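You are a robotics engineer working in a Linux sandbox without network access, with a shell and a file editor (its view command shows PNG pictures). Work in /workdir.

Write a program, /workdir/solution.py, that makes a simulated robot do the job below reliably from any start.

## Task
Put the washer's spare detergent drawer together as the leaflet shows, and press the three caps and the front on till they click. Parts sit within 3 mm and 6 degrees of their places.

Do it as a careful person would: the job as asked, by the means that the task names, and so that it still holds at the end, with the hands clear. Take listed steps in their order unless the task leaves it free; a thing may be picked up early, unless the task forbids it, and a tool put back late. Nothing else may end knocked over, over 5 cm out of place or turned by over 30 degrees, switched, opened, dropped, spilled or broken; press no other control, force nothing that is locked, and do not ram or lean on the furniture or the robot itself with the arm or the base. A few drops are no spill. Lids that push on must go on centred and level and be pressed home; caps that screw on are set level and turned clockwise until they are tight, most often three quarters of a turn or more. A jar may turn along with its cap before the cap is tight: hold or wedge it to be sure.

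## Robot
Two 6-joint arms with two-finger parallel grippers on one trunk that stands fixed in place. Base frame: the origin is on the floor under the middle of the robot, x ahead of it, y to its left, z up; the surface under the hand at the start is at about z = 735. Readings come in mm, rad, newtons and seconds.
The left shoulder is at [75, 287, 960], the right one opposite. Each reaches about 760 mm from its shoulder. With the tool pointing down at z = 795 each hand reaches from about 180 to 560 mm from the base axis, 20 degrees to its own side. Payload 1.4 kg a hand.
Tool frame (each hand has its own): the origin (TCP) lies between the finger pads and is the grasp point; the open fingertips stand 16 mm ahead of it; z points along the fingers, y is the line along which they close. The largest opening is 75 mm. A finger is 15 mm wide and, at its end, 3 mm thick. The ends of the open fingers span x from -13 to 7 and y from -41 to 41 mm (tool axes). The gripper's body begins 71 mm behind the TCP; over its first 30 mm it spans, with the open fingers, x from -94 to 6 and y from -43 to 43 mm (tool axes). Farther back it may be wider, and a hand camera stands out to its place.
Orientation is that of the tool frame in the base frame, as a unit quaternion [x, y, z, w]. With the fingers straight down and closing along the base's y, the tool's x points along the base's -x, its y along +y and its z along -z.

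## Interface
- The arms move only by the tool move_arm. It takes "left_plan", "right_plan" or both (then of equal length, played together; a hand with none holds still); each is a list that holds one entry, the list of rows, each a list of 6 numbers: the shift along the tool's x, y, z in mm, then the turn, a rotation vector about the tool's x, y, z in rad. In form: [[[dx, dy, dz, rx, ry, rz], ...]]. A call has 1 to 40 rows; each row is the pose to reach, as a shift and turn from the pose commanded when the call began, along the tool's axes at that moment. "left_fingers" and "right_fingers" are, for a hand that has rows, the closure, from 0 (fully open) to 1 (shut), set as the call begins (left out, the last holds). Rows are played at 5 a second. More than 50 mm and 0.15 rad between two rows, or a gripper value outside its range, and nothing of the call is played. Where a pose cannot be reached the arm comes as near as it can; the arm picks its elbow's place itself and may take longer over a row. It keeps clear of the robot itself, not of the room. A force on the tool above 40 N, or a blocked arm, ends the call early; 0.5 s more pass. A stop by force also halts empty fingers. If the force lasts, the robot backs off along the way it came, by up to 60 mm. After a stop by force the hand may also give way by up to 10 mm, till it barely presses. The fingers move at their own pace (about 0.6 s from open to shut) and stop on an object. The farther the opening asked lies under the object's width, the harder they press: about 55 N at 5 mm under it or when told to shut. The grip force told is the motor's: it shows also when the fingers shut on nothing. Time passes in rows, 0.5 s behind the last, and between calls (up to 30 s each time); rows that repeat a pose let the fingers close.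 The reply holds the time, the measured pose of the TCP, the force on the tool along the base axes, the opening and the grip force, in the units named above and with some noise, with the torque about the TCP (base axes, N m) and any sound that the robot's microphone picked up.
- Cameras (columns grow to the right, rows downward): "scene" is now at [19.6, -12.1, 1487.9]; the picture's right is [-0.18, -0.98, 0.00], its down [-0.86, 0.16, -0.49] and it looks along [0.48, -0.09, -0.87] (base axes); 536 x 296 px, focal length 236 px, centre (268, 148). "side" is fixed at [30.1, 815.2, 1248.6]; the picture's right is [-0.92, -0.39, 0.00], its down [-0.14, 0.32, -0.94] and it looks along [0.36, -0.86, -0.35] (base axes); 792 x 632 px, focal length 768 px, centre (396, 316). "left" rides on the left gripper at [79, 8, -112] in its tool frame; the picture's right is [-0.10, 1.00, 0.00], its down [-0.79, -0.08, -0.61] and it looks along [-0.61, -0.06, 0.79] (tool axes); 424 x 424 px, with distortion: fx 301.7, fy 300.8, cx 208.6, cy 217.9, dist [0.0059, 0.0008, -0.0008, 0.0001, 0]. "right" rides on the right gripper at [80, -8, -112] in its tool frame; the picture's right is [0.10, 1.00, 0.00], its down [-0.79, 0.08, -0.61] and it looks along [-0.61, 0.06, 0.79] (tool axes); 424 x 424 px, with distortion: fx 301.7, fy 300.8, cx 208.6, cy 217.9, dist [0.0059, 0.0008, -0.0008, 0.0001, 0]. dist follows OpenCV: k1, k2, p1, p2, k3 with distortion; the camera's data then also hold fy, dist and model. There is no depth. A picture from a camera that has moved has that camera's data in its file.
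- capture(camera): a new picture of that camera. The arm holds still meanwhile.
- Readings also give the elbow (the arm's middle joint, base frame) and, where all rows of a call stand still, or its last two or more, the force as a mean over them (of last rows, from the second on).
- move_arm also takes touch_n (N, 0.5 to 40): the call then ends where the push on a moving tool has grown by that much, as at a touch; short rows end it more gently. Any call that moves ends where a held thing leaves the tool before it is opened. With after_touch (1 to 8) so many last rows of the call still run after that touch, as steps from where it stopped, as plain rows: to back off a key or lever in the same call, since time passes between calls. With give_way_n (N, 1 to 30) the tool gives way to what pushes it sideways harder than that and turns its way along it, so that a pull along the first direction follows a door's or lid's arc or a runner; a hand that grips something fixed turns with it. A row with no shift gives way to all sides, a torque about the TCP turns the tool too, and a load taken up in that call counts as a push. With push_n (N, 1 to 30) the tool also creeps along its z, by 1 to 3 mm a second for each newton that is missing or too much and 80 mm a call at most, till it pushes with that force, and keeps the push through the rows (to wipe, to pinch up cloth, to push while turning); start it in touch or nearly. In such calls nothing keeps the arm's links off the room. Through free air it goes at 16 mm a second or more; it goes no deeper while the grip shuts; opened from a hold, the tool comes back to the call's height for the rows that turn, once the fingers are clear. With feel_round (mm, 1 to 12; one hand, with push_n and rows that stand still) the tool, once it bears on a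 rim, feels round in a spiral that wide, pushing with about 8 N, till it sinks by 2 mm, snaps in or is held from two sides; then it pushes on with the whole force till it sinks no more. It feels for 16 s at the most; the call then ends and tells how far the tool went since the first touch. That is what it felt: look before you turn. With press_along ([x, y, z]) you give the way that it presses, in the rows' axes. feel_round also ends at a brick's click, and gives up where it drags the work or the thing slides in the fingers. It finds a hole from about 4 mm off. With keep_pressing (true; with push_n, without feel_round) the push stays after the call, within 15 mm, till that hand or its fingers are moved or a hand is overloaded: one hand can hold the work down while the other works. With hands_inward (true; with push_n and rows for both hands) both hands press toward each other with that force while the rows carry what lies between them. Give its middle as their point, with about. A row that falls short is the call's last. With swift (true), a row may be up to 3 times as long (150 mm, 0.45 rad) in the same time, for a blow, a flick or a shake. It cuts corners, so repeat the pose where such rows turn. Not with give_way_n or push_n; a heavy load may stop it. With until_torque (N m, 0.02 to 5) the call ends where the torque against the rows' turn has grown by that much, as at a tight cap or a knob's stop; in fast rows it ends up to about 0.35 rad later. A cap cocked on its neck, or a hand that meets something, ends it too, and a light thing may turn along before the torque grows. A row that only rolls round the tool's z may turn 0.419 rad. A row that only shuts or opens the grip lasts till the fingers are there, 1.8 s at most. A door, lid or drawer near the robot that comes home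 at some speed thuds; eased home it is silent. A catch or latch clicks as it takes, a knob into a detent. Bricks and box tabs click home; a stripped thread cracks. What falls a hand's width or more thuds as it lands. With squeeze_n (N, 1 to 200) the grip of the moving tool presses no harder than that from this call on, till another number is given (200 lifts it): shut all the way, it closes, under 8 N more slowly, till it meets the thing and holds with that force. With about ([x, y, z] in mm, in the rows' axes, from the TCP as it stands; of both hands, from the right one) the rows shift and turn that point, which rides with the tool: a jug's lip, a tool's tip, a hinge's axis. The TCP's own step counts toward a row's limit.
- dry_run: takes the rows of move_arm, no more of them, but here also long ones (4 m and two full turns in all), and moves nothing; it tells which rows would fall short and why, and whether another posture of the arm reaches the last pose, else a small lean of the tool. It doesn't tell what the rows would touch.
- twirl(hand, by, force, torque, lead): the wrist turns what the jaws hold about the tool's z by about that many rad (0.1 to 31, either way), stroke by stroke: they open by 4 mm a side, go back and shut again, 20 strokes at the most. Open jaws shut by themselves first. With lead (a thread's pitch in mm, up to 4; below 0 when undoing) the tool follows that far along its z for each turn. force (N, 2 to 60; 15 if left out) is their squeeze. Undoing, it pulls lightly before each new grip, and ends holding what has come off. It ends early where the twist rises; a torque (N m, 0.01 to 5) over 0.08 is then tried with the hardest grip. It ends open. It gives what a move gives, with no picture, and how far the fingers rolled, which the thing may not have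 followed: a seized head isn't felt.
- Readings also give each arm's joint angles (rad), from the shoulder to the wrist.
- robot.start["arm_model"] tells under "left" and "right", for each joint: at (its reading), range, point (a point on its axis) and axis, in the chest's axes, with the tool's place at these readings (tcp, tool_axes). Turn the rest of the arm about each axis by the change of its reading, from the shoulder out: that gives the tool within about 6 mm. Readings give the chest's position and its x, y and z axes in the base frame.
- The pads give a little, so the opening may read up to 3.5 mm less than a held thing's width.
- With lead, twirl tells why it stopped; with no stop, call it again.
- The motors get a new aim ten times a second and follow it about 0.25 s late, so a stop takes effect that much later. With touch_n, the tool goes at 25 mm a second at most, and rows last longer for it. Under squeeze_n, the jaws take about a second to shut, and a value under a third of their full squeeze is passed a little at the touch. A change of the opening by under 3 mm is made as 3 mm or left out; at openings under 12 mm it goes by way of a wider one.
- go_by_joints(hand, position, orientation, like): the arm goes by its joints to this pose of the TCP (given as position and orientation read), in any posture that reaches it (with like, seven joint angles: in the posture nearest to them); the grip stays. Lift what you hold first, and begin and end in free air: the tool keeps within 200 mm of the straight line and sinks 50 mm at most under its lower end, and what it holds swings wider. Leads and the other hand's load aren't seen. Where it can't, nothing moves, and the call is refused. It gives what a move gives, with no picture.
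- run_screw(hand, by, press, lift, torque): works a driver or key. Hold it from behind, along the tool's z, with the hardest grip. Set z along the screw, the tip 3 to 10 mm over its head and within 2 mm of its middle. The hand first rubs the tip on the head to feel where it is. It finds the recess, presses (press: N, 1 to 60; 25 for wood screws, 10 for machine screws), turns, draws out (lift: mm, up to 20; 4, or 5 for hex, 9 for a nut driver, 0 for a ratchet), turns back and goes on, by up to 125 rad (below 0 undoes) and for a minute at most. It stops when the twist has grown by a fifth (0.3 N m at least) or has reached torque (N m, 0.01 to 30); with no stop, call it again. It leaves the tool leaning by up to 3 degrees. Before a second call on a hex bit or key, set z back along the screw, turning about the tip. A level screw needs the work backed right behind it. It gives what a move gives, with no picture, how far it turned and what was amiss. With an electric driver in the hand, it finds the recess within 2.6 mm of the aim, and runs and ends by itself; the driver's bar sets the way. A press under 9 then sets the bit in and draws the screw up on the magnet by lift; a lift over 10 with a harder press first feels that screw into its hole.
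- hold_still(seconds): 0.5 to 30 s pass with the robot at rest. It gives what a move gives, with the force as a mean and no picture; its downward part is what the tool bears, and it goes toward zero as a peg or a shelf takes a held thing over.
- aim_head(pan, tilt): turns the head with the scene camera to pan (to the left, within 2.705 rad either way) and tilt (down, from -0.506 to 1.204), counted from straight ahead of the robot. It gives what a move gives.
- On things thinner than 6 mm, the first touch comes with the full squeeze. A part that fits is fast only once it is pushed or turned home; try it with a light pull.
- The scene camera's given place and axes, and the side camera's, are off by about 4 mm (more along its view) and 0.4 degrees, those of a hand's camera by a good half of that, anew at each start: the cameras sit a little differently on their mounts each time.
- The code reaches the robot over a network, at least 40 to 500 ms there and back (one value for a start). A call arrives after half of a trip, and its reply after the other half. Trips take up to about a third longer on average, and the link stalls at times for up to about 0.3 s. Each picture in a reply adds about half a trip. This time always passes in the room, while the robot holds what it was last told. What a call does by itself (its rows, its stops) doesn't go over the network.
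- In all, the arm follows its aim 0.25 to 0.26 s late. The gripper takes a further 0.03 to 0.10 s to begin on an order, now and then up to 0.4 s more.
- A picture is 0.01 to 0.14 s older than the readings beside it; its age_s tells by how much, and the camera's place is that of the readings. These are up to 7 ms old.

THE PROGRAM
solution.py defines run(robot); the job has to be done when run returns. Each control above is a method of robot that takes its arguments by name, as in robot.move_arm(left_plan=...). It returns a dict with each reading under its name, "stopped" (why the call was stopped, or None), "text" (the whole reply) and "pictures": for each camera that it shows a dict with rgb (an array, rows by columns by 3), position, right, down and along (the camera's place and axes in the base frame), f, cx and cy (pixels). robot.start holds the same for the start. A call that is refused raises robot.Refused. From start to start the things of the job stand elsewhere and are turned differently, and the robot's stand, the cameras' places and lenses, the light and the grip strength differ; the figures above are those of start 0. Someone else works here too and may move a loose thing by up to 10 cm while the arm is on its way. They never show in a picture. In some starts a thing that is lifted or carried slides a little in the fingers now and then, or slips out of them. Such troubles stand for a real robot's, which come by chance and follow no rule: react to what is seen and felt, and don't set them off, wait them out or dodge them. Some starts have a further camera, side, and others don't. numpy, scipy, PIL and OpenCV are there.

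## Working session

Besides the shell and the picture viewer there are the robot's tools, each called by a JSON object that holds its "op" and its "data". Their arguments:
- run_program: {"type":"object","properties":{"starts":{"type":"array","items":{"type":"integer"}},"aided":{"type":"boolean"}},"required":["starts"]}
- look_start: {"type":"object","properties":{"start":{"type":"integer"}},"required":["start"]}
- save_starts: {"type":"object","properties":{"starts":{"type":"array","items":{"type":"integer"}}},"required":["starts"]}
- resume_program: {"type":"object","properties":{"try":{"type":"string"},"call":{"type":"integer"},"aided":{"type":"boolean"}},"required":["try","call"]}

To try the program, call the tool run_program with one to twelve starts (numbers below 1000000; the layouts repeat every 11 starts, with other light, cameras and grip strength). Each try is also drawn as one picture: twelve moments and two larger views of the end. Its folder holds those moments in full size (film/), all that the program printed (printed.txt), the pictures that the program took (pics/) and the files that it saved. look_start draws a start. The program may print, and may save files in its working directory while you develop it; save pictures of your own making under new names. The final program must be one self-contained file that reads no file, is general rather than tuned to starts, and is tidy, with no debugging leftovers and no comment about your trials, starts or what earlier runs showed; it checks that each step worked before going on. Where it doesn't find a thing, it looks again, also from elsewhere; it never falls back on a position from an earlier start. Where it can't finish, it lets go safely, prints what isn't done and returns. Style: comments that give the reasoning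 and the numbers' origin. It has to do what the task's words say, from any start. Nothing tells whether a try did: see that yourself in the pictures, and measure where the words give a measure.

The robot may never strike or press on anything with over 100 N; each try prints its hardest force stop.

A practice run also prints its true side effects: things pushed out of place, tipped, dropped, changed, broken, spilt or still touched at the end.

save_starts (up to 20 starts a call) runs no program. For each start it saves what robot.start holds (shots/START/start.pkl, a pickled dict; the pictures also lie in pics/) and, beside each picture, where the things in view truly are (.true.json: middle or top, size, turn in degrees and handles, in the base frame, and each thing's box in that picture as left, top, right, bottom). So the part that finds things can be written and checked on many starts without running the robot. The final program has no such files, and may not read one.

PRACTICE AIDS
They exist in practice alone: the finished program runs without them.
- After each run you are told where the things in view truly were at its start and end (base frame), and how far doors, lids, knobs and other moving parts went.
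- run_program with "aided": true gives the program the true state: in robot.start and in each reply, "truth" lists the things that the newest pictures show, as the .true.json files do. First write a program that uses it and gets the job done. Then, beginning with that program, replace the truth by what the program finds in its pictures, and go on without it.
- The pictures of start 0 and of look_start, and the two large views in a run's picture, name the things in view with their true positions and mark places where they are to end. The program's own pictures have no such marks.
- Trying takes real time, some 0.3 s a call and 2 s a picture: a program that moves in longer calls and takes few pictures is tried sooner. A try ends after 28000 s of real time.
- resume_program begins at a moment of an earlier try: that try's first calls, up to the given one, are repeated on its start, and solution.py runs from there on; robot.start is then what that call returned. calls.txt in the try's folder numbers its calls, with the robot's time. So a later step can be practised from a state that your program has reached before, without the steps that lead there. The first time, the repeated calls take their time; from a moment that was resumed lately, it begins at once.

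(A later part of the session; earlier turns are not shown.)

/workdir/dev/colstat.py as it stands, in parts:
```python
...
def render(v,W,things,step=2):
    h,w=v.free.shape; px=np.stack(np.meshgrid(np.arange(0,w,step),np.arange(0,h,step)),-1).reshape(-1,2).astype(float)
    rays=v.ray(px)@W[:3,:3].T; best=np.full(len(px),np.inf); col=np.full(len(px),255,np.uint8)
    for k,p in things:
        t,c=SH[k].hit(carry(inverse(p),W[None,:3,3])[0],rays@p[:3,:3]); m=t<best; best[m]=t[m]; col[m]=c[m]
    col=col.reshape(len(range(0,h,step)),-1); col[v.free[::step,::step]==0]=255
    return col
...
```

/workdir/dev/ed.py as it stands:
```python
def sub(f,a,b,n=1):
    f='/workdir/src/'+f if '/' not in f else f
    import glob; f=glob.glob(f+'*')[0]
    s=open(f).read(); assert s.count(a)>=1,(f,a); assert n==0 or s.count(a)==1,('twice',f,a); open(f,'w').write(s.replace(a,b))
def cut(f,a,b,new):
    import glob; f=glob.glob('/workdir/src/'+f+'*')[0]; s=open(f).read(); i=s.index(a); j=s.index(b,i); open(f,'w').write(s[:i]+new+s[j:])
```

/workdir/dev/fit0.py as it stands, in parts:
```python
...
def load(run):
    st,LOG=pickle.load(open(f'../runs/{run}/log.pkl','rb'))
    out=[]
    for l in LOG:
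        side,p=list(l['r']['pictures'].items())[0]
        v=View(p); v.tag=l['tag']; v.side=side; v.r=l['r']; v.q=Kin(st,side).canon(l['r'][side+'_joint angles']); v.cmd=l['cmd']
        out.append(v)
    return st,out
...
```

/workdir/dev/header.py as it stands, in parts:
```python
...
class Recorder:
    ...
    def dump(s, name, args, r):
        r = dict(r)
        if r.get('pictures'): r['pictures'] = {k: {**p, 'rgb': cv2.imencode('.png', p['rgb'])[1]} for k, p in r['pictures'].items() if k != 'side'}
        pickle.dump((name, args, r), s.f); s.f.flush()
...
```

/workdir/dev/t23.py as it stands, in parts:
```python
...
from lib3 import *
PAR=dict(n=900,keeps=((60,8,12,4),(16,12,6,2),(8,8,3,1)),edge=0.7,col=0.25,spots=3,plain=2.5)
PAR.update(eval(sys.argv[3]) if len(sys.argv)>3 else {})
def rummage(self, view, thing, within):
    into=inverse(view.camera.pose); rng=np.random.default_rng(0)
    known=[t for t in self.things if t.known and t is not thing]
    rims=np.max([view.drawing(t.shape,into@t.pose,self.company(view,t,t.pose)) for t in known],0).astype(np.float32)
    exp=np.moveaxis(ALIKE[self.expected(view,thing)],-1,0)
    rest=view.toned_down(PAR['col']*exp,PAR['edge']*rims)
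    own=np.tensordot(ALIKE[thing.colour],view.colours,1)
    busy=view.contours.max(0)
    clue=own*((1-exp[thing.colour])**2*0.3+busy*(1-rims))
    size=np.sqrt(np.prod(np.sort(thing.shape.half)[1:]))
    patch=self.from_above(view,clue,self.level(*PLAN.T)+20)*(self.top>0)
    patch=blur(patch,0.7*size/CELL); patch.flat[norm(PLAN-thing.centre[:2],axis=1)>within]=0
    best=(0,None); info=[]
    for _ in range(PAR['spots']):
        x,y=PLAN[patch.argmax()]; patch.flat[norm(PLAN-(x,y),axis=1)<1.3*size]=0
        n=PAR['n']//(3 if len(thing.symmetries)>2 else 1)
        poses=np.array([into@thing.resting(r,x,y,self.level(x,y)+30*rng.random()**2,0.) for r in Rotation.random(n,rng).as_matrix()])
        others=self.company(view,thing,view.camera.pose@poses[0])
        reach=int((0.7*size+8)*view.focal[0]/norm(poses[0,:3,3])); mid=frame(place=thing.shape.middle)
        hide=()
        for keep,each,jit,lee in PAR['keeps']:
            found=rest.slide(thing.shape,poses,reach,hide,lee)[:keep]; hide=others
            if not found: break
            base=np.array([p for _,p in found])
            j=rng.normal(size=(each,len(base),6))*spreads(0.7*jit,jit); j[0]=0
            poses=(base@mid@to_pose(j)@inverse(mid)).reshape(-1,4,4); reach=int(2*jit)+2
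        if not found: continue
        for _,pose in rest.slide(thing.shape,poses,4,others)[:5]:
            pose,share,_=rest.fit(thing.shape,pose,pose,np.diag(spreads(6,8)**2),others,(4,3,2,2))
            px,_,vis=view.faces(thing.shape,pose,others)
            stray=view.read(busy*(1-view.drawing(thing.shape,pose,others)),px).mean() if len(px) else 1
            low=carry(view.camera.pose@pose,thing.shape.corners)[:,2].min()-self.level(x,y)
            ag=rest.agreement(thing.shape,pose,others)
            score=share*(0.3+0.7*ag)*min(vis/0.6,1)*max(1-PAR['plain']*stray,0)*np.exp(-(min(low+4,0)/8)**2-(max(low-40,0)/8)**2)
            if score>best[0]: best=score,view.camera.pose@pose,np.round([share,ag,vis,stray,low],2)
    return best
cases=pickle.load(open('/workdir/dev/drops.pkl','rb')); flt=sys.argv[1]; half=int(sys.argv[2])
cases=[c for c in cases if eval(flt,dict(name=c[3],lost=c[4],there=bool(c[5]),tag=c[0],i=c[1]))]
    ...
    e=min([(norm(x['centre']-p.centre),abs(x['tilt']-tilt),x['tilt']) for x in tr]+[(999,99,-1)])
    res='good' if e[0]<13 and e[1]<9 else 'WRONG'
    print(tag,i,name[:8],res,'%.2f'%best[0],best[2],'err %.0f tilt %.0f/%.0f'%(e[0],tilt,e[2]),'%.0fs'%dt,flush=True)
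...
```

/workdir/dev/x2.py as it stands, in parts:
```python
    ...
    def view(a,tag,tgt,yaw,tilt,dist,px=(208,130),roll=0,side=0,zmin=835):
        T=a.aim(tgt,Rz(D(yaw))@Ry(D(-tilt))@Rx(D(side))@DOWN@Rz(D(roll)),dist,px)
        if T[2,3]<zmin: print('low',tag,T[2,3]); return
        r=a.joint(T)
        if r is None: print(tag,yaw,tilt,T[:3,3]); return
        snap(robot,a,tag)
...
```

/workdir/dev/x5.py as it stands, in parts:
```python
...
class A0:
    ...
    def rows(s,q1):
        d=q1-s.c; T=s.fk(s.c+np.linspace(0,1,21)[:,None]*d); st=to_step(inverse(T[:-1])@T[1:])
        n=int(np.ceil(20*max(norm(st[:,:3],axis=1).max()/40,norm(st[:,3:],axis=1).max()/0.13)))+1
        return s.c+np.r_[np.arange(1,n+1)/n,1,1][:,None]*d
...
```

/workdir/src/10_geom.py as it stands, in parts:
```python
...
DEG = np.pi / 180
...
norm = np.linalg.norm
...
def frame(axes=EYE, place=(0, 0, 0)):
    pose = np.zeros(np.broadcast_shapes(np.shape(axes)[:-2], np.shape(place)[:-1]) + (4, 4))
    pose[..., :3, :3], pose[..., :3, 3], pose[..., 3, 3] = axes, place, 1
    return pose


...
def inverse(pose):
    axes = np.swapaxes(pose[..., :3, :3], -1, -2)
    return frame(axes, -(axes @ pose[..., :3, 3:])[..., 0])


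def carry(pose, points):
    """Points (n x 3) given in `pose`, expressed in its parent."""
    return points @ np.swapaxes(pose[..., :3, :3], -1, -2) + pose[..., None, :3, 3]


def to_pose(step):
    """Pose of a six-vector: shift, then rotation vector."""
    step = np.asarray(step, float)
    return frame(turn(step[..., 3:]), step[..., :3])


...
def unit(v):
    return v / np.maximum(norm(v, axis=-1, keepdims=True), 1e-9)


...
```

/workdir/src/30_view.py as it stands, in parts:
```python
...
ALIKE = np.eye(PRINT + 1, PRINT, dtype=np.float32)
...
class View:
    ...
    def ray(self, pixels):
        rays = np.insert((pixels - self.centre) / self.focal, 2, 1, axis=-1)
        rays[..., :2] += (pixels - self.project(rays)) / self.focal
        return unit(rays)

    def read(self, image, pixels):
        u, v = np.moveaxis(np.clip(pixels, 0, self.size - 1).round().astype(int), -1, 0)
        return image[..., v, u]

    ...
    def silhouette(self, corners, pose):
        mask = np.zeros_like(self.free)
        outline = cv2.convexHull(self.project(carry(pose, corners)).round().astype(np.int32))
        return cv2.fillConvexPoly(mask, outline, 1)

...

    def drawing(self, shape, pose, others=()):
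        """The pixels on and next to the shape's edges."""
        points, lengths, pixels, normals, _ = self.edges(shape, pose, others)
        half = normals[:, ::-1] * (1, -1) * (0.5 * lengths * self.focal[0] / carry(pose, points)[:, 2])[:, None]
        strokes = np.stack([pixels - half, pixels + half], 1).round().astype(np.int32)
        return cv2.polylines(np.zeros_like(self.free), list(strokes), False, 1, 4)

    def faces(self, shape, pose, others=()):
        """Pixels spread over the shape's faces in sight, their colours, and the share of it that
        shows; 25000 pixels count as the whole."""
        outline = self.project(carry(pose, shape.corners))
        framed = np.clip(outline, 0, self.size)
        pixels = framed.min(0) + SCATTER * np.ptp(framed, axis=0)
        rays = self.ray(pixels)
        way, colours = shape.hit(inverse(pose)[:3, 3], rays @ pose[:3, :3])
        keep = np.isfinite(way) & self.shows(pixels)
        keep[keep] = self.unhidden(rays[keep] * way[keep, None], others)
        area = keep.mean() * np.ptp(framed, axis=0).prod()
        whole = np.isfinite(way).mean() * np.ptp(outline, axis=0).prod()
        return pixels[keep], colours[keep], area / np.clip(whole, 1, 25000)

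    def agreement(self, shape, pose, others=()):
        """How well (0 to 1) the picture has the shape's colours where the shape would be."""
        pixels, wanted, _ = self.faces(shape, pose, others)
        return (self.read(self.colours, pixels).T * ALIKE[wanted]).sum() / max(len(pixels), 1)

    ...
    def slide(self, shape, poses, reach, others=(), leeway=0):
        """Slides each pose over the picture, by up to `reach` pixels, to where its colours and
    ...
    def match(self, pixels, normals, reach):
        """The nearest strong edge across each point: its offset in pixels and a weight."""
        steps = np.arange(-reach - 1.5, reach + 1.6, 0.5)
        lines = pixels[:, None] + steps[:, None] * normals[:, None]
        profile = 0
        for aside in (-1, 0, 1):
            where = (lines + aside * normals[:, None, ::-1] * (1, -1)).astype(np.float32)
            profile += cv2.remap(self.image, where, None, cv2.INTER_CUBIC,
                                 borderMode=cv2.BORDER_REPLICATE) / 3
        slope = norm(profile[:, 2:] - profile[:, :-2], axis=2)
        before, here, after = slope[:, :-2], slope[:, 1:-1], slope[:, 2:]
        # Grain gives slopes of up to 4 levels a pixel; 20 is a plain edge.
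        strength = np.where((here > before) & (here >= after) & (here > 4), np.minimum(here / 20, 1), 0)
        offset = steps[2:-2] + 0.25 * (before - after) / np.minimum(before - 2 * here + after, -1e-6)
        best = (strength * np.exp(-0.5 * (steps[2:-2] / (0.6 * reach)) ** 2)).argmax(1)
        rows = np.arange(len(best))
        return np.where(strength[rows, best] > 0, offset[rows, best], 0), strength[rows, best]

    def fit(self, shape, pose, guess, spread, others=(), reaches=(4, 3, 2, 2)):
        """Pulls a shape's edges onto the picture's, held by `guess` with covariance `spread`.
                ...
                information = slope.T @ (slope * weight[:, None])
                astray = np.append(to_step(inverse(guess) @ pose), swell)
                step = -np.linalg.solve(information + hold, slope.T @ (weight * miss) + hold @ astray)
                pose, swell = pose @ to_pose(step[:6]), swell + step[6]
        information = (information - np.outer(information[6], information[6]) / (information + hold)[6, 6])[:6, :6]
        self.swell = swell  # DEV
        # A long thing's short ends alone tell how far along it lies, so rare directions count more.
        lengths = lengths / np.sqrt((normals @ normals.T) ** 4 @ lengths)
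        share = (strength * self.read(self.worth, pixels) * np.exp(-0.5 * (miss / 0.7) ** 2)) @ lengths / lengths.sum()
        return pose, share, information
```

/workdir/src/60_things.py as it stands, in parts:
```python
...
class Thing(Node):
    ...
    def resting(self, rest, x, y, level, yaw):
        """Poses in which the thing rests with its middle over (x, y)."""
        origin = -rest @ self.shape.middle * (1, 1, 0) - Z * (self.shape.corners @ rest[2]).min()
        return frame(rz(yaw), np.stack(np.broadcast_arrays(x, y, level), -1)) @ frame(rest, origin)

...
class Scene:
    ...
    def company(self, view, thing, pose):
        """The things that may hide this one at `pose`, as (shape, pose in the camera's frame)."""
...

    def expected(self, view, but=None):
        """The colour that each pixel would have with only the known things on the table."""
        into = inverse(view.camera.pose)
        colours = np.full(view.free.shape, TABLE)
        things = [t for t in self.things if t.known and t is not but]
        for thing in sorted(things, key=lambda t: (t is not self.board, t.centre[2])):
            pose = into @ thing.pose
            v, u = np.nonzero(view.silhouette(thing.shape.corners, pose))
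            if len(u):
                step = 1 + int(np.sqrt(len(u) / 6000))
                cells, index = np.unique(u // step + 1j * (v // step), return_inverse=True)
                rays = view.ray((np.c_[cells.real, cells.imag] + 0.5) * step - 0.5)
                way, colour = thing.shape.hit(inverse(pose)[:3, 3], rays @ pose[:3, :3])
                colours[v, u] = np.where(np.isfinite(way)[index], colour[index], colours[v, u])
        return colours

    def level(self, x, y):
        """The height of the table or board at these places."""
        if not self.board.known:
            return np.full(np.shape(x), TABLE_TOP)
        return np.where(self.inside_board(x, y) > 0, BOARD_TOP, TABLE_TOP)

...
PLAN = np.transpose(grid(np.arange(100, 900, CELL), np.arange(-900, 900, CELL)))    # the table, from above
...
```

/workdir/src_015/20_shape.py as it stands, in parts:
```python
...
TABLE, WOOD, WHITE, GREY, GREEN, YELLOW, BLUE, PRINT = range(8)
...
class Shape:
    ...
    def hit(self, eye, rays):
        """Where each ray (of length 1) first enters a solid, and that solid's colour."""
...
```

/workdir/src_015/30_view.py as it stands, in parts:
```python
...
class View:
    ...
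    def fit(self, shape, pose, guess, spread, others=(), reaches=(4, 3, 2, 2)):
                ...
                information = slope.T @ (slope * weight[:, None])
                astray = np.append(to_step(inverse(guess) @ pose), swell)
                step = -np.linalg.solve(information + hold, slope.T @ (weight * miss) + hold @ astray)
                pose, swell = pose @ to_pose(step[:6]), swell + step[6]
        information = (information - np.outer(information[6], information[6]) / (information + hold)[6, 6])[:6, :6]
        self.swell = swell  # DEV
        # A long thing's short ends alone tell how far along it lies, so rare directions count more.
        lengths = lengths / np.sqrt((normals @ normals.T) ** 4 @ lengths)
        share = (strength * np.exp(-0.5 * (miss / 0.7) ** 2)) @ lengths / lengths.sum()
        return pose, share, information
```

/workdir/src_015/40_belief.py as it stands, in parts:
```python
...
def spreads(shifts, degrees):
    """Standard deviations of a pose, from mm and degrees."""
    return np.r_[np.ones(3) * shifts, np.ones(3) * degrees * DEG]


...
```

View /workdir/m0.png

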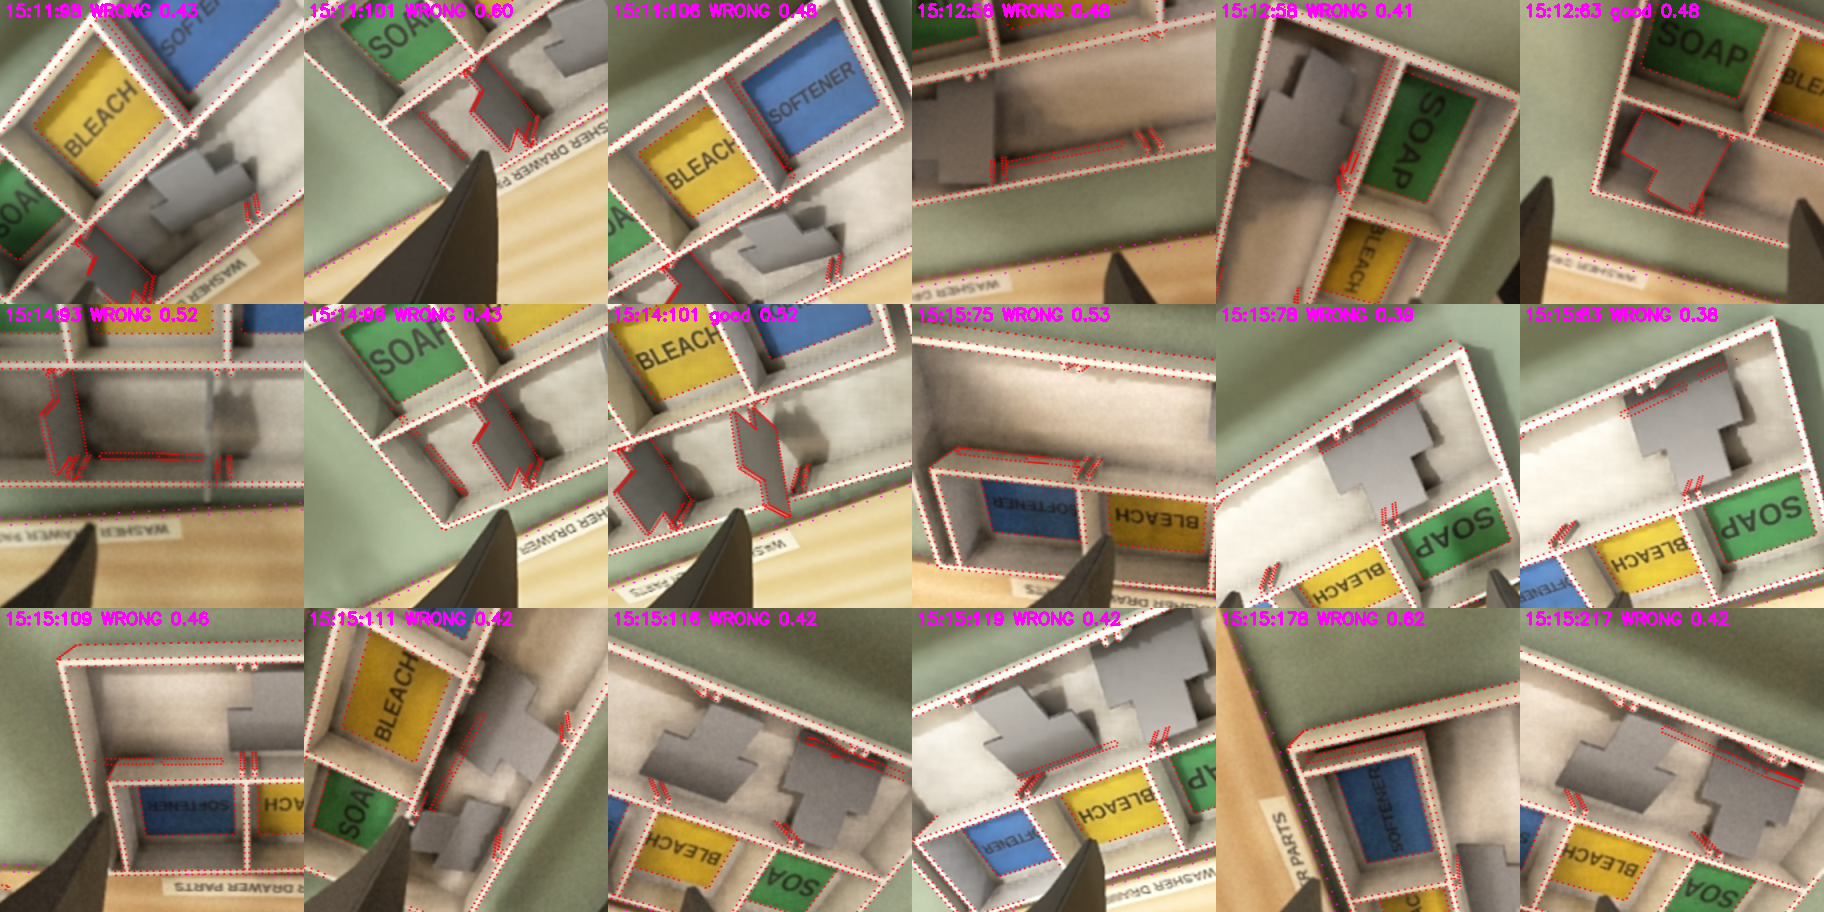

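```bash
cd /workdir/dev && export OMP_NUM_THREADS=1; python3 - <<'E'
from ed import *
cut('30',"    def drawing(","    def faces(",'''    def render(self, things):
        """The colour that each pixel would have with only these (shape, pose) on the table, and
        which pixels would lie on or next to an edge."""
        colours, depth = np.full(self.free.shape, TABLE, np.uint8), np.full(self.free.shape, 1e4, np.float32)
        for shape, pose in things:
            inside = np.argwhere(self.silhouette(shape.corners, pose))
            for some in np.array_split(inside, 1 + len(inside) // 5000):
                way, colour = shape.hit(inverse(pose)[:3, 3], self.ray(some[:, ::-1]) @ pose[:3, :3])
                nearer = way < depth[tuple(some.T)]
                depth[tuple(some[nearer].T)], colours[tuple(some[nearer].T)] = way[nearer], colour[nearer]
        # Across a square crease the depth bends by a pixel's width or more.
        edges = (np.abs(cv2.Laplacian(depth, -1)) > 0.6 * depth / self.focal[0]) | (cv2.Laplacian(colours, -1) > 0)
        return colours, cv2.dilate(edges.astype(np.float32), np.ones((3, 3)))

''')
cut('60',"    def expected(","    def level(",'''    def expected(self, view, but):
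        """For each colour, the pixels where other known things account for it; and their edges."""
        into = inverse(view.camera.pose)
        colours, edges = view.render([(t.shape, into @ t.pose) for t in self.things if t.known and t is not but])
        return np.moveaxis(ALIKE[colours], -1, 0), edges

''')
s=open('t23.py').read()
s=s.replace("""    rims=np.max([view.drawing(t.shape,into@t.pose,self.company(view,t,t.pose)) for t in known],0).astype(np.float32)
    exp=np.moveaxis(ALIKE[self.expected(view,thing)],-1,0)
""","    exp,rims=self.expected(view,thing)\n")
s=s.replace("view.drawing(thing.shape,pose,others)","view.render([(thing.shape,pose)])[1]")
s=s.replace("        others=self.company","""        ray=unit(poses[:,:3,3]); area=(np.abs(np.einsum('nij,ni->nj',poses[:,:3,:3],ray))/thing.shape.half).sum(1); poses=poses[area>0.4*area.max()]; most=area.max()
        others=self.company""")
s=s.replace("            score=share*","            area=(np.abs(unit(pose[:3,3])@pose[:3,:3])/thing.shape.half).sum()/most\n            score=min(area/0.5,1)*share*")
s=s.replace("n=900","n=1300").replace("plain=2.5","plain=1.5")
open('t23.py','w').write(s)
E
F="lost and there and 'divider' in name"; (python3 t23.py "$F" 0 > o0.txt 2>&1 & python3 t23.py "$F" 1 > o1.txt 2>&1; wait); cut -c1-110 o0.txt o1.txt
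```

```text
15:11 98 second d good 0.36 [0.66 0.73 1.   0.22 6.29] err 5 tilt 55/54 8s
15:11 101 second d WRONG 0.26 [ 0.56  0.7   0.82  0.25 -6.24] err 18 tilt 105/54 7s
15:11 106 second d WRONG 0.05 [ 0.44  0.81  0.74  0.   -8.41] err 27 tilt 48/0 7s
15:12 56 first di WRONG 0.46 [ 0.58  0.86  0.91  0.07 -5.14] err 17 tilt 96/103 7s
15:12 58 first di good 0.44 [0.58 0.84 1.   0.09 2.32] err 5 tilt 103/103 7s
15:12 63 first di good 0.55 [ 0.73  0.86  0.94  0.11 -0.11] err 6 tilt 106/103 7s
15:14 93 second d WRONG 0.10 [ 0.32  0.82  1.    0.06 -3.14] err 37 tilt 140/0 8s
15:14 96 second d WRONG 0.01 [  0.43   0.78   0.35   0.34 -15.73] err 39 tilt 103/0 7s
15:14 101 second d good 0.41 [0.72 0.76 1.   0.06 0.95] err 6 tilt 46/46 8s
15:15 75 first di WRONG 0.17 [  0.72   0.67   0.44   0.15 -10.4 ] err 24 tilt 93/62 7s
15:15 78 first di WRONG 0.07 [0.39 0.91 1.   0.02 6.96] err 126 tilt 170/62 7s
15:15 83 first di WRONG 0.07 [ 0.45  0.64  1.    0.03 11.42] err 29 tilt 119/62 7s
15:15 109 second d WRONG 0.19 [ 0.45  0.7   0.68  0.26 -6.89] err 18 tilt 99/62 8s
15:15 111 second d WRONG 0.11 [0.48 0.84 1.   0.   3.07] err 37 tilt 71/62 7s
15:15 116 second d good 0.49 [0.76 0.71 1.   0.13 4.12] err 3 tilt 62/62 7s
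15:15 119 second d WRONG 0.06 [ 0.47  0.81  0.9   0.1  -9.37] err 23 tilt 6/62 7s
15:15 178 second d good 0.41 [0.67 0.68 1.   0.14 4.81] err 2 tilt 61/62 7s
15:15 217 first di good 0.46 [0.79 0.65 1.   0.14 4.71] err 3 tilt 62/62 7s
15:16 57 second d good 0.45 [0.69 0.71 1.   0.13 3.13] err 9 tilt 91/90 10s
15:17 116 second d WRONG 0.25 [ 0.64  0.8   0.62  0.23 -8.89] err 40 tilt 95/3 8s
15:17 118 second d WRONG 0.10 [0.45 0.78 1.   0.   3.31] err 58 tilt 140/3 7s
15:17 123 second d WRONG 0.10 [  0.52   0.8    0.74   0.19 -11.41] err 17 tilt 4/3 7s
15:18 58 second d WRONG 0.06 [0.27 0.8  0.87 0.   8.35] err 115 tilt 161/80 7s
15:18 80 first di WRONG 0.17 [ 0.5   0.51  0.65  0.25 -7.35] err 28 tilt 98/66 7s
15:18 205 second d WRONG 0.10 [0.42 0.69 0.95 0.15 2.41] err 43 tilt 28/66 7s
15:18 252 second d WRONG 0.31 [ 0.71  0.66  0.67  0.28 -5.34] err 12 tilt 89/80 7s
15:18 255 second d WRONG 0.01 [  0.51   0.58   0.42   0.33 -16.58] err 31 tilt 83/66 7s
15:19 84 first di WRONG 0.48 [ 0.68  0.77  0.95  0.1  -4.33] err 8 tilt 84/98 7s
15:19 86 first di WRONG 0.38 [ 0.69  0.83  0.74  0.07 -8.71] err 17 tilt 91/98 7s
15:19 91 first di good 0.35 [0.48 0.82 0.91 0.11 4.81] err 5 tilt 99/98 7s
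15:19 125 second d good 0.40 [0.6  0.79 1.   0.15 4.69] err 5 tilt 65/65 7s
15:19 128 second d WRONG 0.15 [ 0.39  0.77  0.59  0.31 -6.44] err 86 tilt 119/99 7s
15:19 137 second d good 0.48 [0.68 0.77 1.   0.11 5.71] err 7 tilt 64/65 7s
15:19 175 first di good 0.32 [ 0.45  0.78  0.79  0.12 -0.98] err 10 tilt 63/65 7s
15:19 215 second d good 0.47 [0.68 0.76 1.   0.11 5.76] err 7 tilt 65/65 7s
15:19 286 second d WRONG 0.32 [ 0.56  0.77  0.62  0.21 10.01] err 34 tilt 74/79 7s
15:19 312 first di WRONG 0.30 [0.53 0.77 0.61 0.2  6.79] err 32 tilt 72/79 7s
15:19 361 second d WRONG 0.08 [ 0.35  0.7   0.9   0.07 11.91] err 53 tilt 118/79 7s
15:21 57 first di good 0.37 [ 0.55  0.65  1.    0.07 12.67] err 6 tilt 91/90 7s
```

```bash
cd /workdir/dev && export OMP_NUM_THREADS=1; python3 - <<'E'
from ed import *
sub('30',"""        strength = np.where((here > before) & (here >= after) & (here > 4), np.minimum(here / 20, 1), 0)
""","""        strength = np.where((here > before) & (here >= after) & (here > 4), np.minimum(here / 20, 1), 0)
        strength = strength * self.read(self.worth, lines[:, 2:-2])
""")
sub('30',"share = (strength * self.read(self.worth, pixels) * np.exp","share = (strength * np.exp")
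s=open('t23.py').read()
i=s.index("    best=(0,None); info=[]"); j=s.index("cases=pickle")
s=s[:i]+'''    cands=[]
    def area(poses):
        return (np.abs(np.einsum('...ij,...i->...j',poses[...,:3,:3],unit(poses[...,:3,3])))/thing.shape.half).sum(-1)/norm(1/thing.shape.half)
    for _ in range(PAR['spots']):
        x,y=PLAN[patch.argmax()]; patch.flat[norm(PLAN-(x,y),axis=1)<1.3*size]=0
        n=PAR['n']//(3 if len(thing.symmetries)>2 else 1)
        poses=np.array([into@thing.resting(r,x,y,self.level(x,y)+3+30*rng.random()**3,0.) for r in Rotation.random(n,rng).as_matrix()])
        poses=poses[area(poses)>0.3]
        reach=int((0.7*size+8)*view.focal[0]/norm(poses[0,:3,3]))
        found=rest.slide(thing.shape,poses,reach,(),PAR['lee'])
        if not found: continue
        sc_=np.array([a for a,_ in found]); ps=np.array([p for _,p in found])
        ev=(sc_-PAR['base'])*area(ps)**PAR['pw']
        cands+=list(zip(ev,ps))
    cands.sort(key=lambda c:-c[0])
    def judge(pose,reaches):
        others=self.company(view,thing,view.camera.pose@pose)
        pose,share,_=rest.fit(thing.shape,pose,pose,np.diag(spreads(PAR['sd'],12)**2),others,reaches)
        px,_,vis=view.faces(thing.shape,pose,others)
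        P=carry(view.camera.pose@pose,thing.shape.corners); low=P[:,2].min()-self.level(*P.mean(0)[:2])
        ag=rest.agreement(thing.shape,pose,others)
        score=min(area(pose)/0.5,1)*share*(0.3+0.7*ag)*min(vis/0.8,1)*np.exp(-(min(low+2,0)/8)**2-(max(low-40,0)/8)**2)
        return score,pose,np.round([share,ag,vis,low],2)
    fits=sorted((judge(p,(8,6,4,3)) for _,p in cands[:PAR['fits']]),key=lambda f:-f[0])
    mid=frame(place=thing.shape.middle)
    for _ in range(PAR['rounds']):
        more=[judge(f[1]@mid@to_pose(rng.normal(size=6)*spreads(3,12))@inverse(mid),(6,4,3)) for f in fits[:5] for _ in range(6)]
        fits=sorted(fits+more,key=lambda f:-f[0])
    best=max((judge(f[1],(3,2,2)) for f in fits[:6]),key=lambda f:f[0])
    return best[0],view.camera.pose@best[1],best[2]
'''+s[j:]
s=s.replace("PAR=dict(","PAR=dict(lee=4,base=0.8,pw=0.5,sd=5,fits=80,rounds=2,")
open('t23.py','w').write(s)
E
F="lost and there and 'divider' in name"; (python3 t23.py "$F" 0 > o0.txt 2>&1 & python3 t23.py "$F" 1 > o1.txt 2>&1; wait); cut -c1-110 o0.txt o1.txt
```

```text
15:11 98 second d good 0.55 [0.68 0.73 1.   8.31] err 7 tilt 55/54 6s
15:11 101 second d good 0.60 [0.76 0.7  1.   6.22] err 5 tilt 54/54 6s
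15:11 106 second d good 0.53 [0.72 0.64 1.   9.46] err 9 tilt 55/54 5s
15:12 56 first di good 0.59 [ 0.65  0.86  0.96 12.62] err 11 tilt 108/103 6s
15:12 58 first di good 0.52 [0.58 0.84 1.   4.19] err 4 tilt 104/103 6s
15:12 63 first di good 0.66 [0.73 0.86 0.93 0.29] err 8 tilt 99/103 6s
15:14 93 second d WRONG 0.35 [ 0.46  0.67  0.95 12.57] err 42 tilt 81/46 6s
15:14 96 second d WRONG 0.35 [0.5  0.56 0.97 4.39] err 30 tilt 102/46 6s
15:14 101 second d good 0.44 [0.72 0.75 1.   3.57] err 4 tilt 46/46 6s
15:15 75 first di good 0.43 [0.6  0.6  0.98 6.38] err 9 tilt 69/62 6s
15:15 78 first di good 0.51 [0.77 0.51 0.95 2.88] err 4 tilt 64/62 6s
15:15 83 first di good 0.47 [0.7  0.53 0.99 3.84] err 4 tilt 62/62 6s
15:15 109 second d good 0.61 [0.79 0.68 1.   3.48] err 3 tilt 62/62 6s
15:15 111 second d good 0.56 [0.66 0.79 0.95 4.06] err 2 tilt 62/62 5s
15:15 116 second d good 0.61 [0.76 0.71 1.   4.04] err 3 tilt 62/62 6s
15:15 119 second d good 0.51 [0.75 0.55 1.   2.28] err 3 tilt 62/62 6s
15:15 178 second d good 0.55 [0.71 0.68 1.   3.55] err 2 tilt 61/62 6s
15:15 217 first di good 0.59 [0.79 0.65 1.   4.65] err 3 tilt 62/62 6s
15:16 57 second d good 0.56 [ 0.7   0.71  1.   -0.94] err 6 tilt 90/90 6s
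15:17 116 second d WRONG 0.40 [0.53 0.65 0.91 6.4 ] err 45 tilt 132/3 6s
15:17 118 second d WRONG 0.32 [0.38 0.79 0.97 5.93] err 38 tilt 84/3 6s
15:17 123 second d WRONG 0.38 [ 0.44  0.81  0.91 -1.84] err 18 tilt 111/3 5s
15:18 58 second d good 0.53 [0.74 0.59 0.96 2.05] err 4 tilt 78/80 5s
15:18 80 first di good 0.45 [ 0.76  0.42  1.   12.69] err 4 tilt 66/66 6s
15:18 205 second d good 0.45 [ 0.76  0.43  1.   19.35] err 8 tilt 67/66 5s
15:18 252 second d WRONG 0.39 [0.57 0.54 1.   3.05] err 6 tilt 76/66 6s
15:18 255 second d good 0.45 [ 0.79  0.4   1.   17.12] err 7 tilt 65/66 5s
15:19 84 first di WRONG 0.58 [0.69 0.77 0.97 1.77] err 6 tilt 85/98 5s
15:19 86 first di good 0.48 [ 0.55  0.83  1.   13.19] err 9 tilt 100/98 5s
15:19 91 first di good 0.43 [0.49 0.82 0.91 6.44] err 6 tilt 100/98 5s
15:19 125 second d good 0.51 [0.6  0.79 1.   8.87] err 8 tilt 64/65 6s
15:19 128 second d good 0.58 [0.7  0.76 1.   5.31] err 6 tilt 65/65 6s
15:19 137 second d good 0.58 [0.69 0.77 1.   6.63] err 8 tilt 64/65 6s
15:19 175 first di WRONG 0.41 [ 0.5   0.79  0.77 -2.37] err 17 tilt 168/65 5s
15:19 215 second d good 0.60 [0.72 0.76 1.   7.49] err 8 tilt 64/65 6s
15:19 286 second d WRONG 0.33 [0.4  0.75 0.85 6.83] err 27 tilt 59/79 6s
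15:19 312 first di WRONG 0.31 [0.38 0.74 0.92 5.81] err 34 tilt 52/79 6s
15:19 361 second d good 0.55 [0.69 0.7  0.91 0.92] err 11 tilt 78/79 6s
15:21 57 first di good 0.41 [ 0.55  0.65  1.   12.5 ] err 6 tilt 91/90 5s
```

```bash
cd /workdir/dev && export OMP_NUM_THREADS=1; F="lost and not (there and 'divider' in name) and name!='shell'"; (python3 t23.py "$F" 0 > o0.txt 2>&1 & python3 t23.py "$F" 1 > o1.txt 2>&1; wait); cut -c1-110 o0.txt o1.txt
```

```text
15:11 112 second d WRONG 0.25 [ 0.69  0.36  0.54 11.72] err 57 tilt 121/0 5s
15:11 115 second d WRONG 0.35 [0.56 0.45 0.8  1.33] err 228 tilt 145/0 5s
15:11 143 yellow i WRONG 0.53 [0.59 0.86 1.   3.46] err 15 tilt 33/34 11s
15:11 165 green in good 0.78 [0.81 0.95 1.   6.31] err 6 tilt 100/101 11s
15:12 68 first di good 0.43 [ 0.66  0.51  0.83 11.97] err 13 tilt 104/103 5s
15:12 70 first di WRONG 0.19 [0.49 0.3  0.81 0.43] err 101 tilt 166/103 5s
15:12 73 first di WRONG 0.36 [ 0.5   0.66  0.74 17.64] err 61 tilt 161/103 5s
15:12 273 blue ins WRONG 0.87 [ 0.96  0.87  1.   15.91] err 32 tilt 90/0 10s
15:12 363 yellow c WRONG 0.68 [ 0.77  0.94  1.   -0.33] err 13 tilt 19/0 4s
15:14 131 yellow i good 0.67 [0.74 0.86 0.98 6.05] err 4 tilt 41/41 11s
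15:14 153 blue ins good 0.78 [ 0.81  0.94  1.   -2.33] err 5 tilt 93/90 10s
15:15 86 first di good 0.54 [ 0.62  0.82  1.   -0.3 ] err 4 tilt 60/62 5s
15:15 122 second d WRONG 0.28 [0.44 0.48 1.   9.76] err 274 tilt 148/62 5s
15:15 125 second d WRONG 0.17 [0.51 0.23 0.59 5.74] err 73 tilt 127/62 5s
15:15 128 second d WRONG 0.23 [ 0.38  0.48  0.77 20.05] err 127 tilt 128/62 5s
15:15 219 first di WRONG 0.25 [ 0.42  0.4   0.94 38.83] err 269 tilt 89/62 5s
15:15 224 first di WRONG 0.23 [0.45 0.34 1.   3.41] err 128 tilt 137/62 5s
15:15 293 green in WRONG 0.53 [ 0.61  0.8   1.   15.52] err 5 tilt 80/26 10s
15:15 295 green in good 0.62 [ 0.68  0.88  1.   15.24] err 4 tilt 26/26 11s
15:15 322 yellow i WRONG 0.93 [ 0.97  0.96  1.   -2.46] err 5 tilt 179/0 10s
15:15 705 green ca good 0.71 [0.77 0.9  1.   0.19] err 3 tilt 85/85 3s
15:16 170 blue ins WRONG 0.75 [0.92 0.73 1.   1.85] err 21 tilt 91/0 10s
15:16 190 green in WRONG 0.64 [ 0.7   0.9   1.   -2.68] err 4 tilt 169/10 10s
15:16 534 front good 0.80 [ 0.87  0.88  0.85 -2.4 ] err 5 tilt 90/88 10s
15:17 207 yellow i good 0.80 [ 0.89  0.89  1.   -3.15] err 13 tilt 1/0 10s
15:17 399 blue cap good 0.77 [ 0.84  0.88  1.   -0.29] err 10 tilt 84/85 3s
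15:17 421 yellow c good 0.72 [0.79 0.87 1.   5.9 ] err 9 tilt 83/85 4s
15:17 515 yellow c good 0.71 [0.8  0.84 1.   6.27] err 12 tilt 83/85 3s
15:17 606 front good 0.73 [ 0.79  0.88  0.91 -2.07] err 3 tilt 0/0 11s
15:17 608 front good 0.67 [ 0.85  0.91  1.   -5.34] err 5 tilt 2/0 12s
15:18 92 first di WRONG 0.29 [ 0.4   0.61  0.91 15.88] err 218 tilt 133/66 5s
15:18 95 first di WRONG 0.16 [ 0.37  0.47  0.56 33.4 ] err 229 tilt 89/66 5s
15:18 104 first di WRONG 0.39 [ 0.81  0.36  0.71 20.15] err 443 tilt 43/66 5s
15:18 197 second d WRONG 0.09 [ 0.26  0.04  0.84 15.28] err 459 tilt 50/66 5s
15:18 199 second d WRONG 0.23 [ 0.48  0.26  1.   29.32] err 101 tilt 74/66 5s
15:18 201 second d WRONG 0.09 [0.33 0.05 0.7  0.85] err 443 tilt 96/66 5s
15:18 372 yellow i WRONG 0.85 [0.89 0.94 1.   4.81] err 26 tilt 90/0 9s
15:18 396 green in good 0.83 [ 0.87  0.93  1.   -2.58] err 6 tilt 0/0 10s
15:18 418 blue ins good 0.81 [ 0.83  0.96  1.   -0.93] err 12 tilt 1/0 10s
15:18 671 blue cap good 0.86 [ 0.91  0.92  1.   -1.45] err 5 tilt 84/86 4s
15:18 833 front good 0.71 [ 0.76  0.94  0.78 -1.65] err 4 tilt 78/76 11s
15:19 96 first di WRONG 0.21 [ 0.35  0.45  1.   -0.66] err 66 tilt 114/98 5s
15:19 98 first di WRONG 0.21 [0.72 0.47 1.   1.93] err 169 tilt 148/98 5s
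15:19 101 first di WRONG 0.20 [ 0.38  0.33  0.98 35.5 ] err 115 tilt 127/98 5s
15:19 139 second d good 0.61 [ 0.76  0.71  0.93 -0.78] err 5 tilt 63/65 5s
15:19 147 second d WRONG 0.16 [ 0.28  0.38  0.93 10.13] err 144 tilt 163/65 5s
15:19 149 second d WRONG 0.41 [ 0.62  0.52  0.97 38.21] err 400 tilt 52/65 5s
15:19 199 front WRONG 0.49 [ 0.56  0.81  0.83 13.3 ] err 31 tilt 170/0 11s
15:19 384 yellow i good 0.78 [0.94 0.76 1.   0.44] err 10 tilt 1/0 9s
15:19 609 yellow c good 0.71 [ 0.75  0.95  1.   -3.24] err 7 tilt 78/85 4s
15:20 137 yellow i WRONG 0.91 [0.96 0.93 1.   0.63] err 4 tilt 180/0 9s
15:20 158 green in WRONG 0.44 [0.68 0.49 0.8  2.81] err 41 tilt 88/90 9s
15:20 182 blue ins WRONG 0.59 [0.67 0.83 1.   8.71] err 15 tilt 79/13 11s
15:20 203 yellow i good 0.85 [0.89 0.94 1.   4.16] err 6 tilt 90/90 9s
15:20 430 green ca WRONG 0.88 [0.93 0.96 1.   3.34] err 5 tilt 15/0 3s
15:21 123 green in WRONG 0.63 [0.7  0.86 0.98 7.64] err 6 tilt 139/41 12s
15:21 352 yellow c good 0.77 [0.82 0.91 1.   0.94] err 7 tilt 86/86 3s
15:21 376 blue cap good 0.75 [0.78 0.94 1.   1.75] err 6 tilt 88/85 3s
```

```bash
cd /workdir/dev && export OMP_NUM_THREADS=1; python3 - <<'E'
s=open('t23.py').read()
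s=s.replace("""    best=max((judge(f[1],(3,2,2)) for f in fits[:6]),key=lambda f:f[0])
""","""    flips=frame(Rotation.create_group('O').as_matrix())
    half=thing.shape.half
    flips=[f for f in flips[:] if np.abs(np.abs(f[:3,:3])@half-half).max()<0.4*half.max()]
    twins=sorted((judge(fits[0][1]@mid@f@inverse(mid),(8,6,4,3,2)) for f in flips),key=lambda f:-f[0])
    final=[judge(f[1],(3,2,2)) for f in fits[:5]+twins[:10]]
    L=np.log(view.image.sum(-1)+60); G=np.hypot(cv2.Sobel(L,-1,1,0,scale=1/8),cv2.Sobel(L,-1,0,1,scale=1/8))
    FE.clear()
    for sc_,pose,info in final:
        others=self.company(view,thing,view.camera.pose@pose)
        px,_,vis=view.faces(thing.shape,pose,others)
        if len(px)<5: continue
        e=view.render([(thing.shape,pose)]+list(others))[1]
        lab=view.read(cv2.connectedComponents((1-e).astype(np.uint8),connectivity=4)[1],px); l=view.read(L,px)
        dev=np.zeros(len(px))
        for k in set(lab)-{0}: dev[lab==k]=np.abs(l[lab==k]-np.median(l[lab==k]))
        FE.append((sc_,view.camera.pose@pose,*info,view.read(busy*(1-e),px).mean(),view.read(np.clip(G-0.01,0,0.04)/0.04*(1-e),px).mean(),dev.mean()))
    best=max(final,key=lambda f:f[0])
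""")
s=s.replace("def rummage","FE=[]; ALL=[]\ndef rummage")
s=s.replace("    res='good'","""    rows=[]
    for f in FE:
        c=carry(f[1],p.shape.middle[None])[0]; tl=np.arccos(np.clip(f[1][2,2],-1,1))/DEG
        rows.append((min([norm(x['centre']-c)/16+abs(x['tilt']-tl)/20 for x in tr]+[99]),f[0],*f[2:]))
    ALL.append((tag,i,name,np.array(rows))); pickle.dump(ALL,open('/workdir/dev/fe%d.pkl'%half,'wb'))
    res='good'""")
open('t23.py','w').write(s)
E
F="lost and name!='shell' and (there or i%2)"; (python3 t23.py "$F" 0 > o0.txt 2>&1 & python3 t23.py "$F" 1 > o1.txt 2>&1; wait); tail -3 o0.txt; cat > t24.py <<'E'
import pickle,numpy as np
np.set_printoptions(suppress=True,linewidth=200,precision=2)
A=pickle.load(open('fe0.pkl','rb'))+pickle.load(open('fe1.pkl','rb'))
A=[a for a in A if len(a[3])]
print(len(A),'with a good candidate',sum((a[3][:,0]<1.1).any() for a in A))
for col,name,ks in ((6,'stray',(0,1,2,3,4)),(7,'logstray',(1,2,3,4,6)),(8,'patchy',(1,2,3,4,6))):
    for k in ks:
        good=[];bad=[]
        for tag,i,n,r in A:
            s=r[:,1]*np.exp(-k*r[:,col]); j=s.argmax()
            (good if r[j,0]<1.1 else bad).append((round(float(s[j]),2),n[-3:],bool((r[:,0]<1.1).any())))
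        print(name,k,'good',len(good),'low',[g[0] for g in sorted(good)[:6]],'lost twins',sum(b[2] for b in bad),'false',[b[0] for b in sorted(bad) if not b[2]][-8:])
E
python3 t24.py
```

```text
15:17 399 blue cap good 0.77 [ 0.84  0.88  1.   -0.29] err 10 tilt 84/85 3s
15:17 421 yellow c good 0.72 [0.79 0.87 1.   5.79] err 9 tilt 83/85 4s
15:17 515 yellow c good 0.71 [0.8  0.84 1.   6.27] err 12 tilt 83/85 4s
86 with a good candidate 63
stray 0 good 51 low [0.39, 0.41, 0.43, 0.43, 0.44, 0.45] lost twins 12 false [0.39, 0.4, 0.41, 0.42, 0.44, 0.59, 0.75, 0.85]
stray 1 good 59 low [0.36, 0.38, 0.38, 0.39, 0.4, 0.41] lost twins 4 false [0.29, 0.3, 0.31, 0.33, 0.36, 0.47, 0.53, 0.57]
stray 2 good 60 low [0.33, 0.33, 0.33, 0.35, 0.35, 0.36] lost twins 3 false [0.24, 0.25, 0.25, 0.26, 0.3, 0.38, 0.38, 0.4]
stray 3 good 61 low [0.28, 0.28, 0.29, 0.29, 0.3, 0.3] lost twins 2 false [0.19, 0.21, 0.21, 0.21, 0.25, 0.27, 0.27, 0.31]
stray 4 good 61 low [0.22, 0.23, 0.24, 0.24, 0.25, 0.25] lost twins 2 false [0.15, 0.17, 0.17, 0.18, 0.19, 0.19, 0.2, 0.25]
logstray 1 good 60 low [0.34, 0.38, 0.38, 0.39, 0.4, 0.41] lost twins 3 false [0.29, 0.31, 0.31, 0.32, 0.34, 0.36, 0.46, 0.53]
logstray 2 good 60 low [0.26, 0.33, 0.34, 0.35, 0.35, 0.36] lost twins 3 false [0.24, 0.25, 0.25, 0.26, 0.26, 0.27, 0.29, 0.34]
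logstray 3 good 61 low [0.19, 0.27, 0.28, 0.28, 0.29, 0.29] lost twins 2 false [0.17, 0.18, 0.19, 0.2, 0.21, 0.22, 0.22, 0.23]
logstray 4 good 61 low [0.15, 0.21, 0.21, 0.22, 0.23, 0.23] lost twins 2 false [0.13, 0.14, 0.14, 0.16, 0.16, 0.18, 0.19, 0.2]
logstray 6 good 61 low [0.08, 0.11, 0.12, 0.12, 0.14, 0.14] lost twins 2 false [0.08, 0.09, 0.09, 0.11, 0.11, 0.13, 0.14, 0.15]
patchy 1 good 59 low [0.38, 0.4, 0.4, 0.41, 0.42, 0.43] lost twins 4 false [0.32, 0.34, 0.37, 0.38, 0.4, 0.48, 0.57, 0.65]
patchy 2 good 60 low [0.35, 0.37, 0.38, 0.38, 0.38, 0.39] lost twins 3 false [0.29, 0.29, 0.33, 0.35, 0.36, 0.4, 0.45, 0.51]
patchy 3 good 60 low [0.3, 0.34, 0.34, 0.35, 0.36, 0.36] lost twins 3 false [0.26, 0.27, 0.29, 0.31, 0.32, 0.35, 0.35, 0.4]
patchy 4 good 60 low [0.27, 0.3, 0.3, 0.33, 0.34, 0.35] lost twins 3 false [0.24, 0.26, 0.26, 0.28, 0.29, 0.29, 0.3, 0.31]
patchy 6 good 61 low [0.2, 0.23, 0.24, 0.28, 0.28, 0.29] lost twins 2 false [0.18, 0.19, 0.2, 0.22, 0.22, 0.23, 0.24, 0.24]
```

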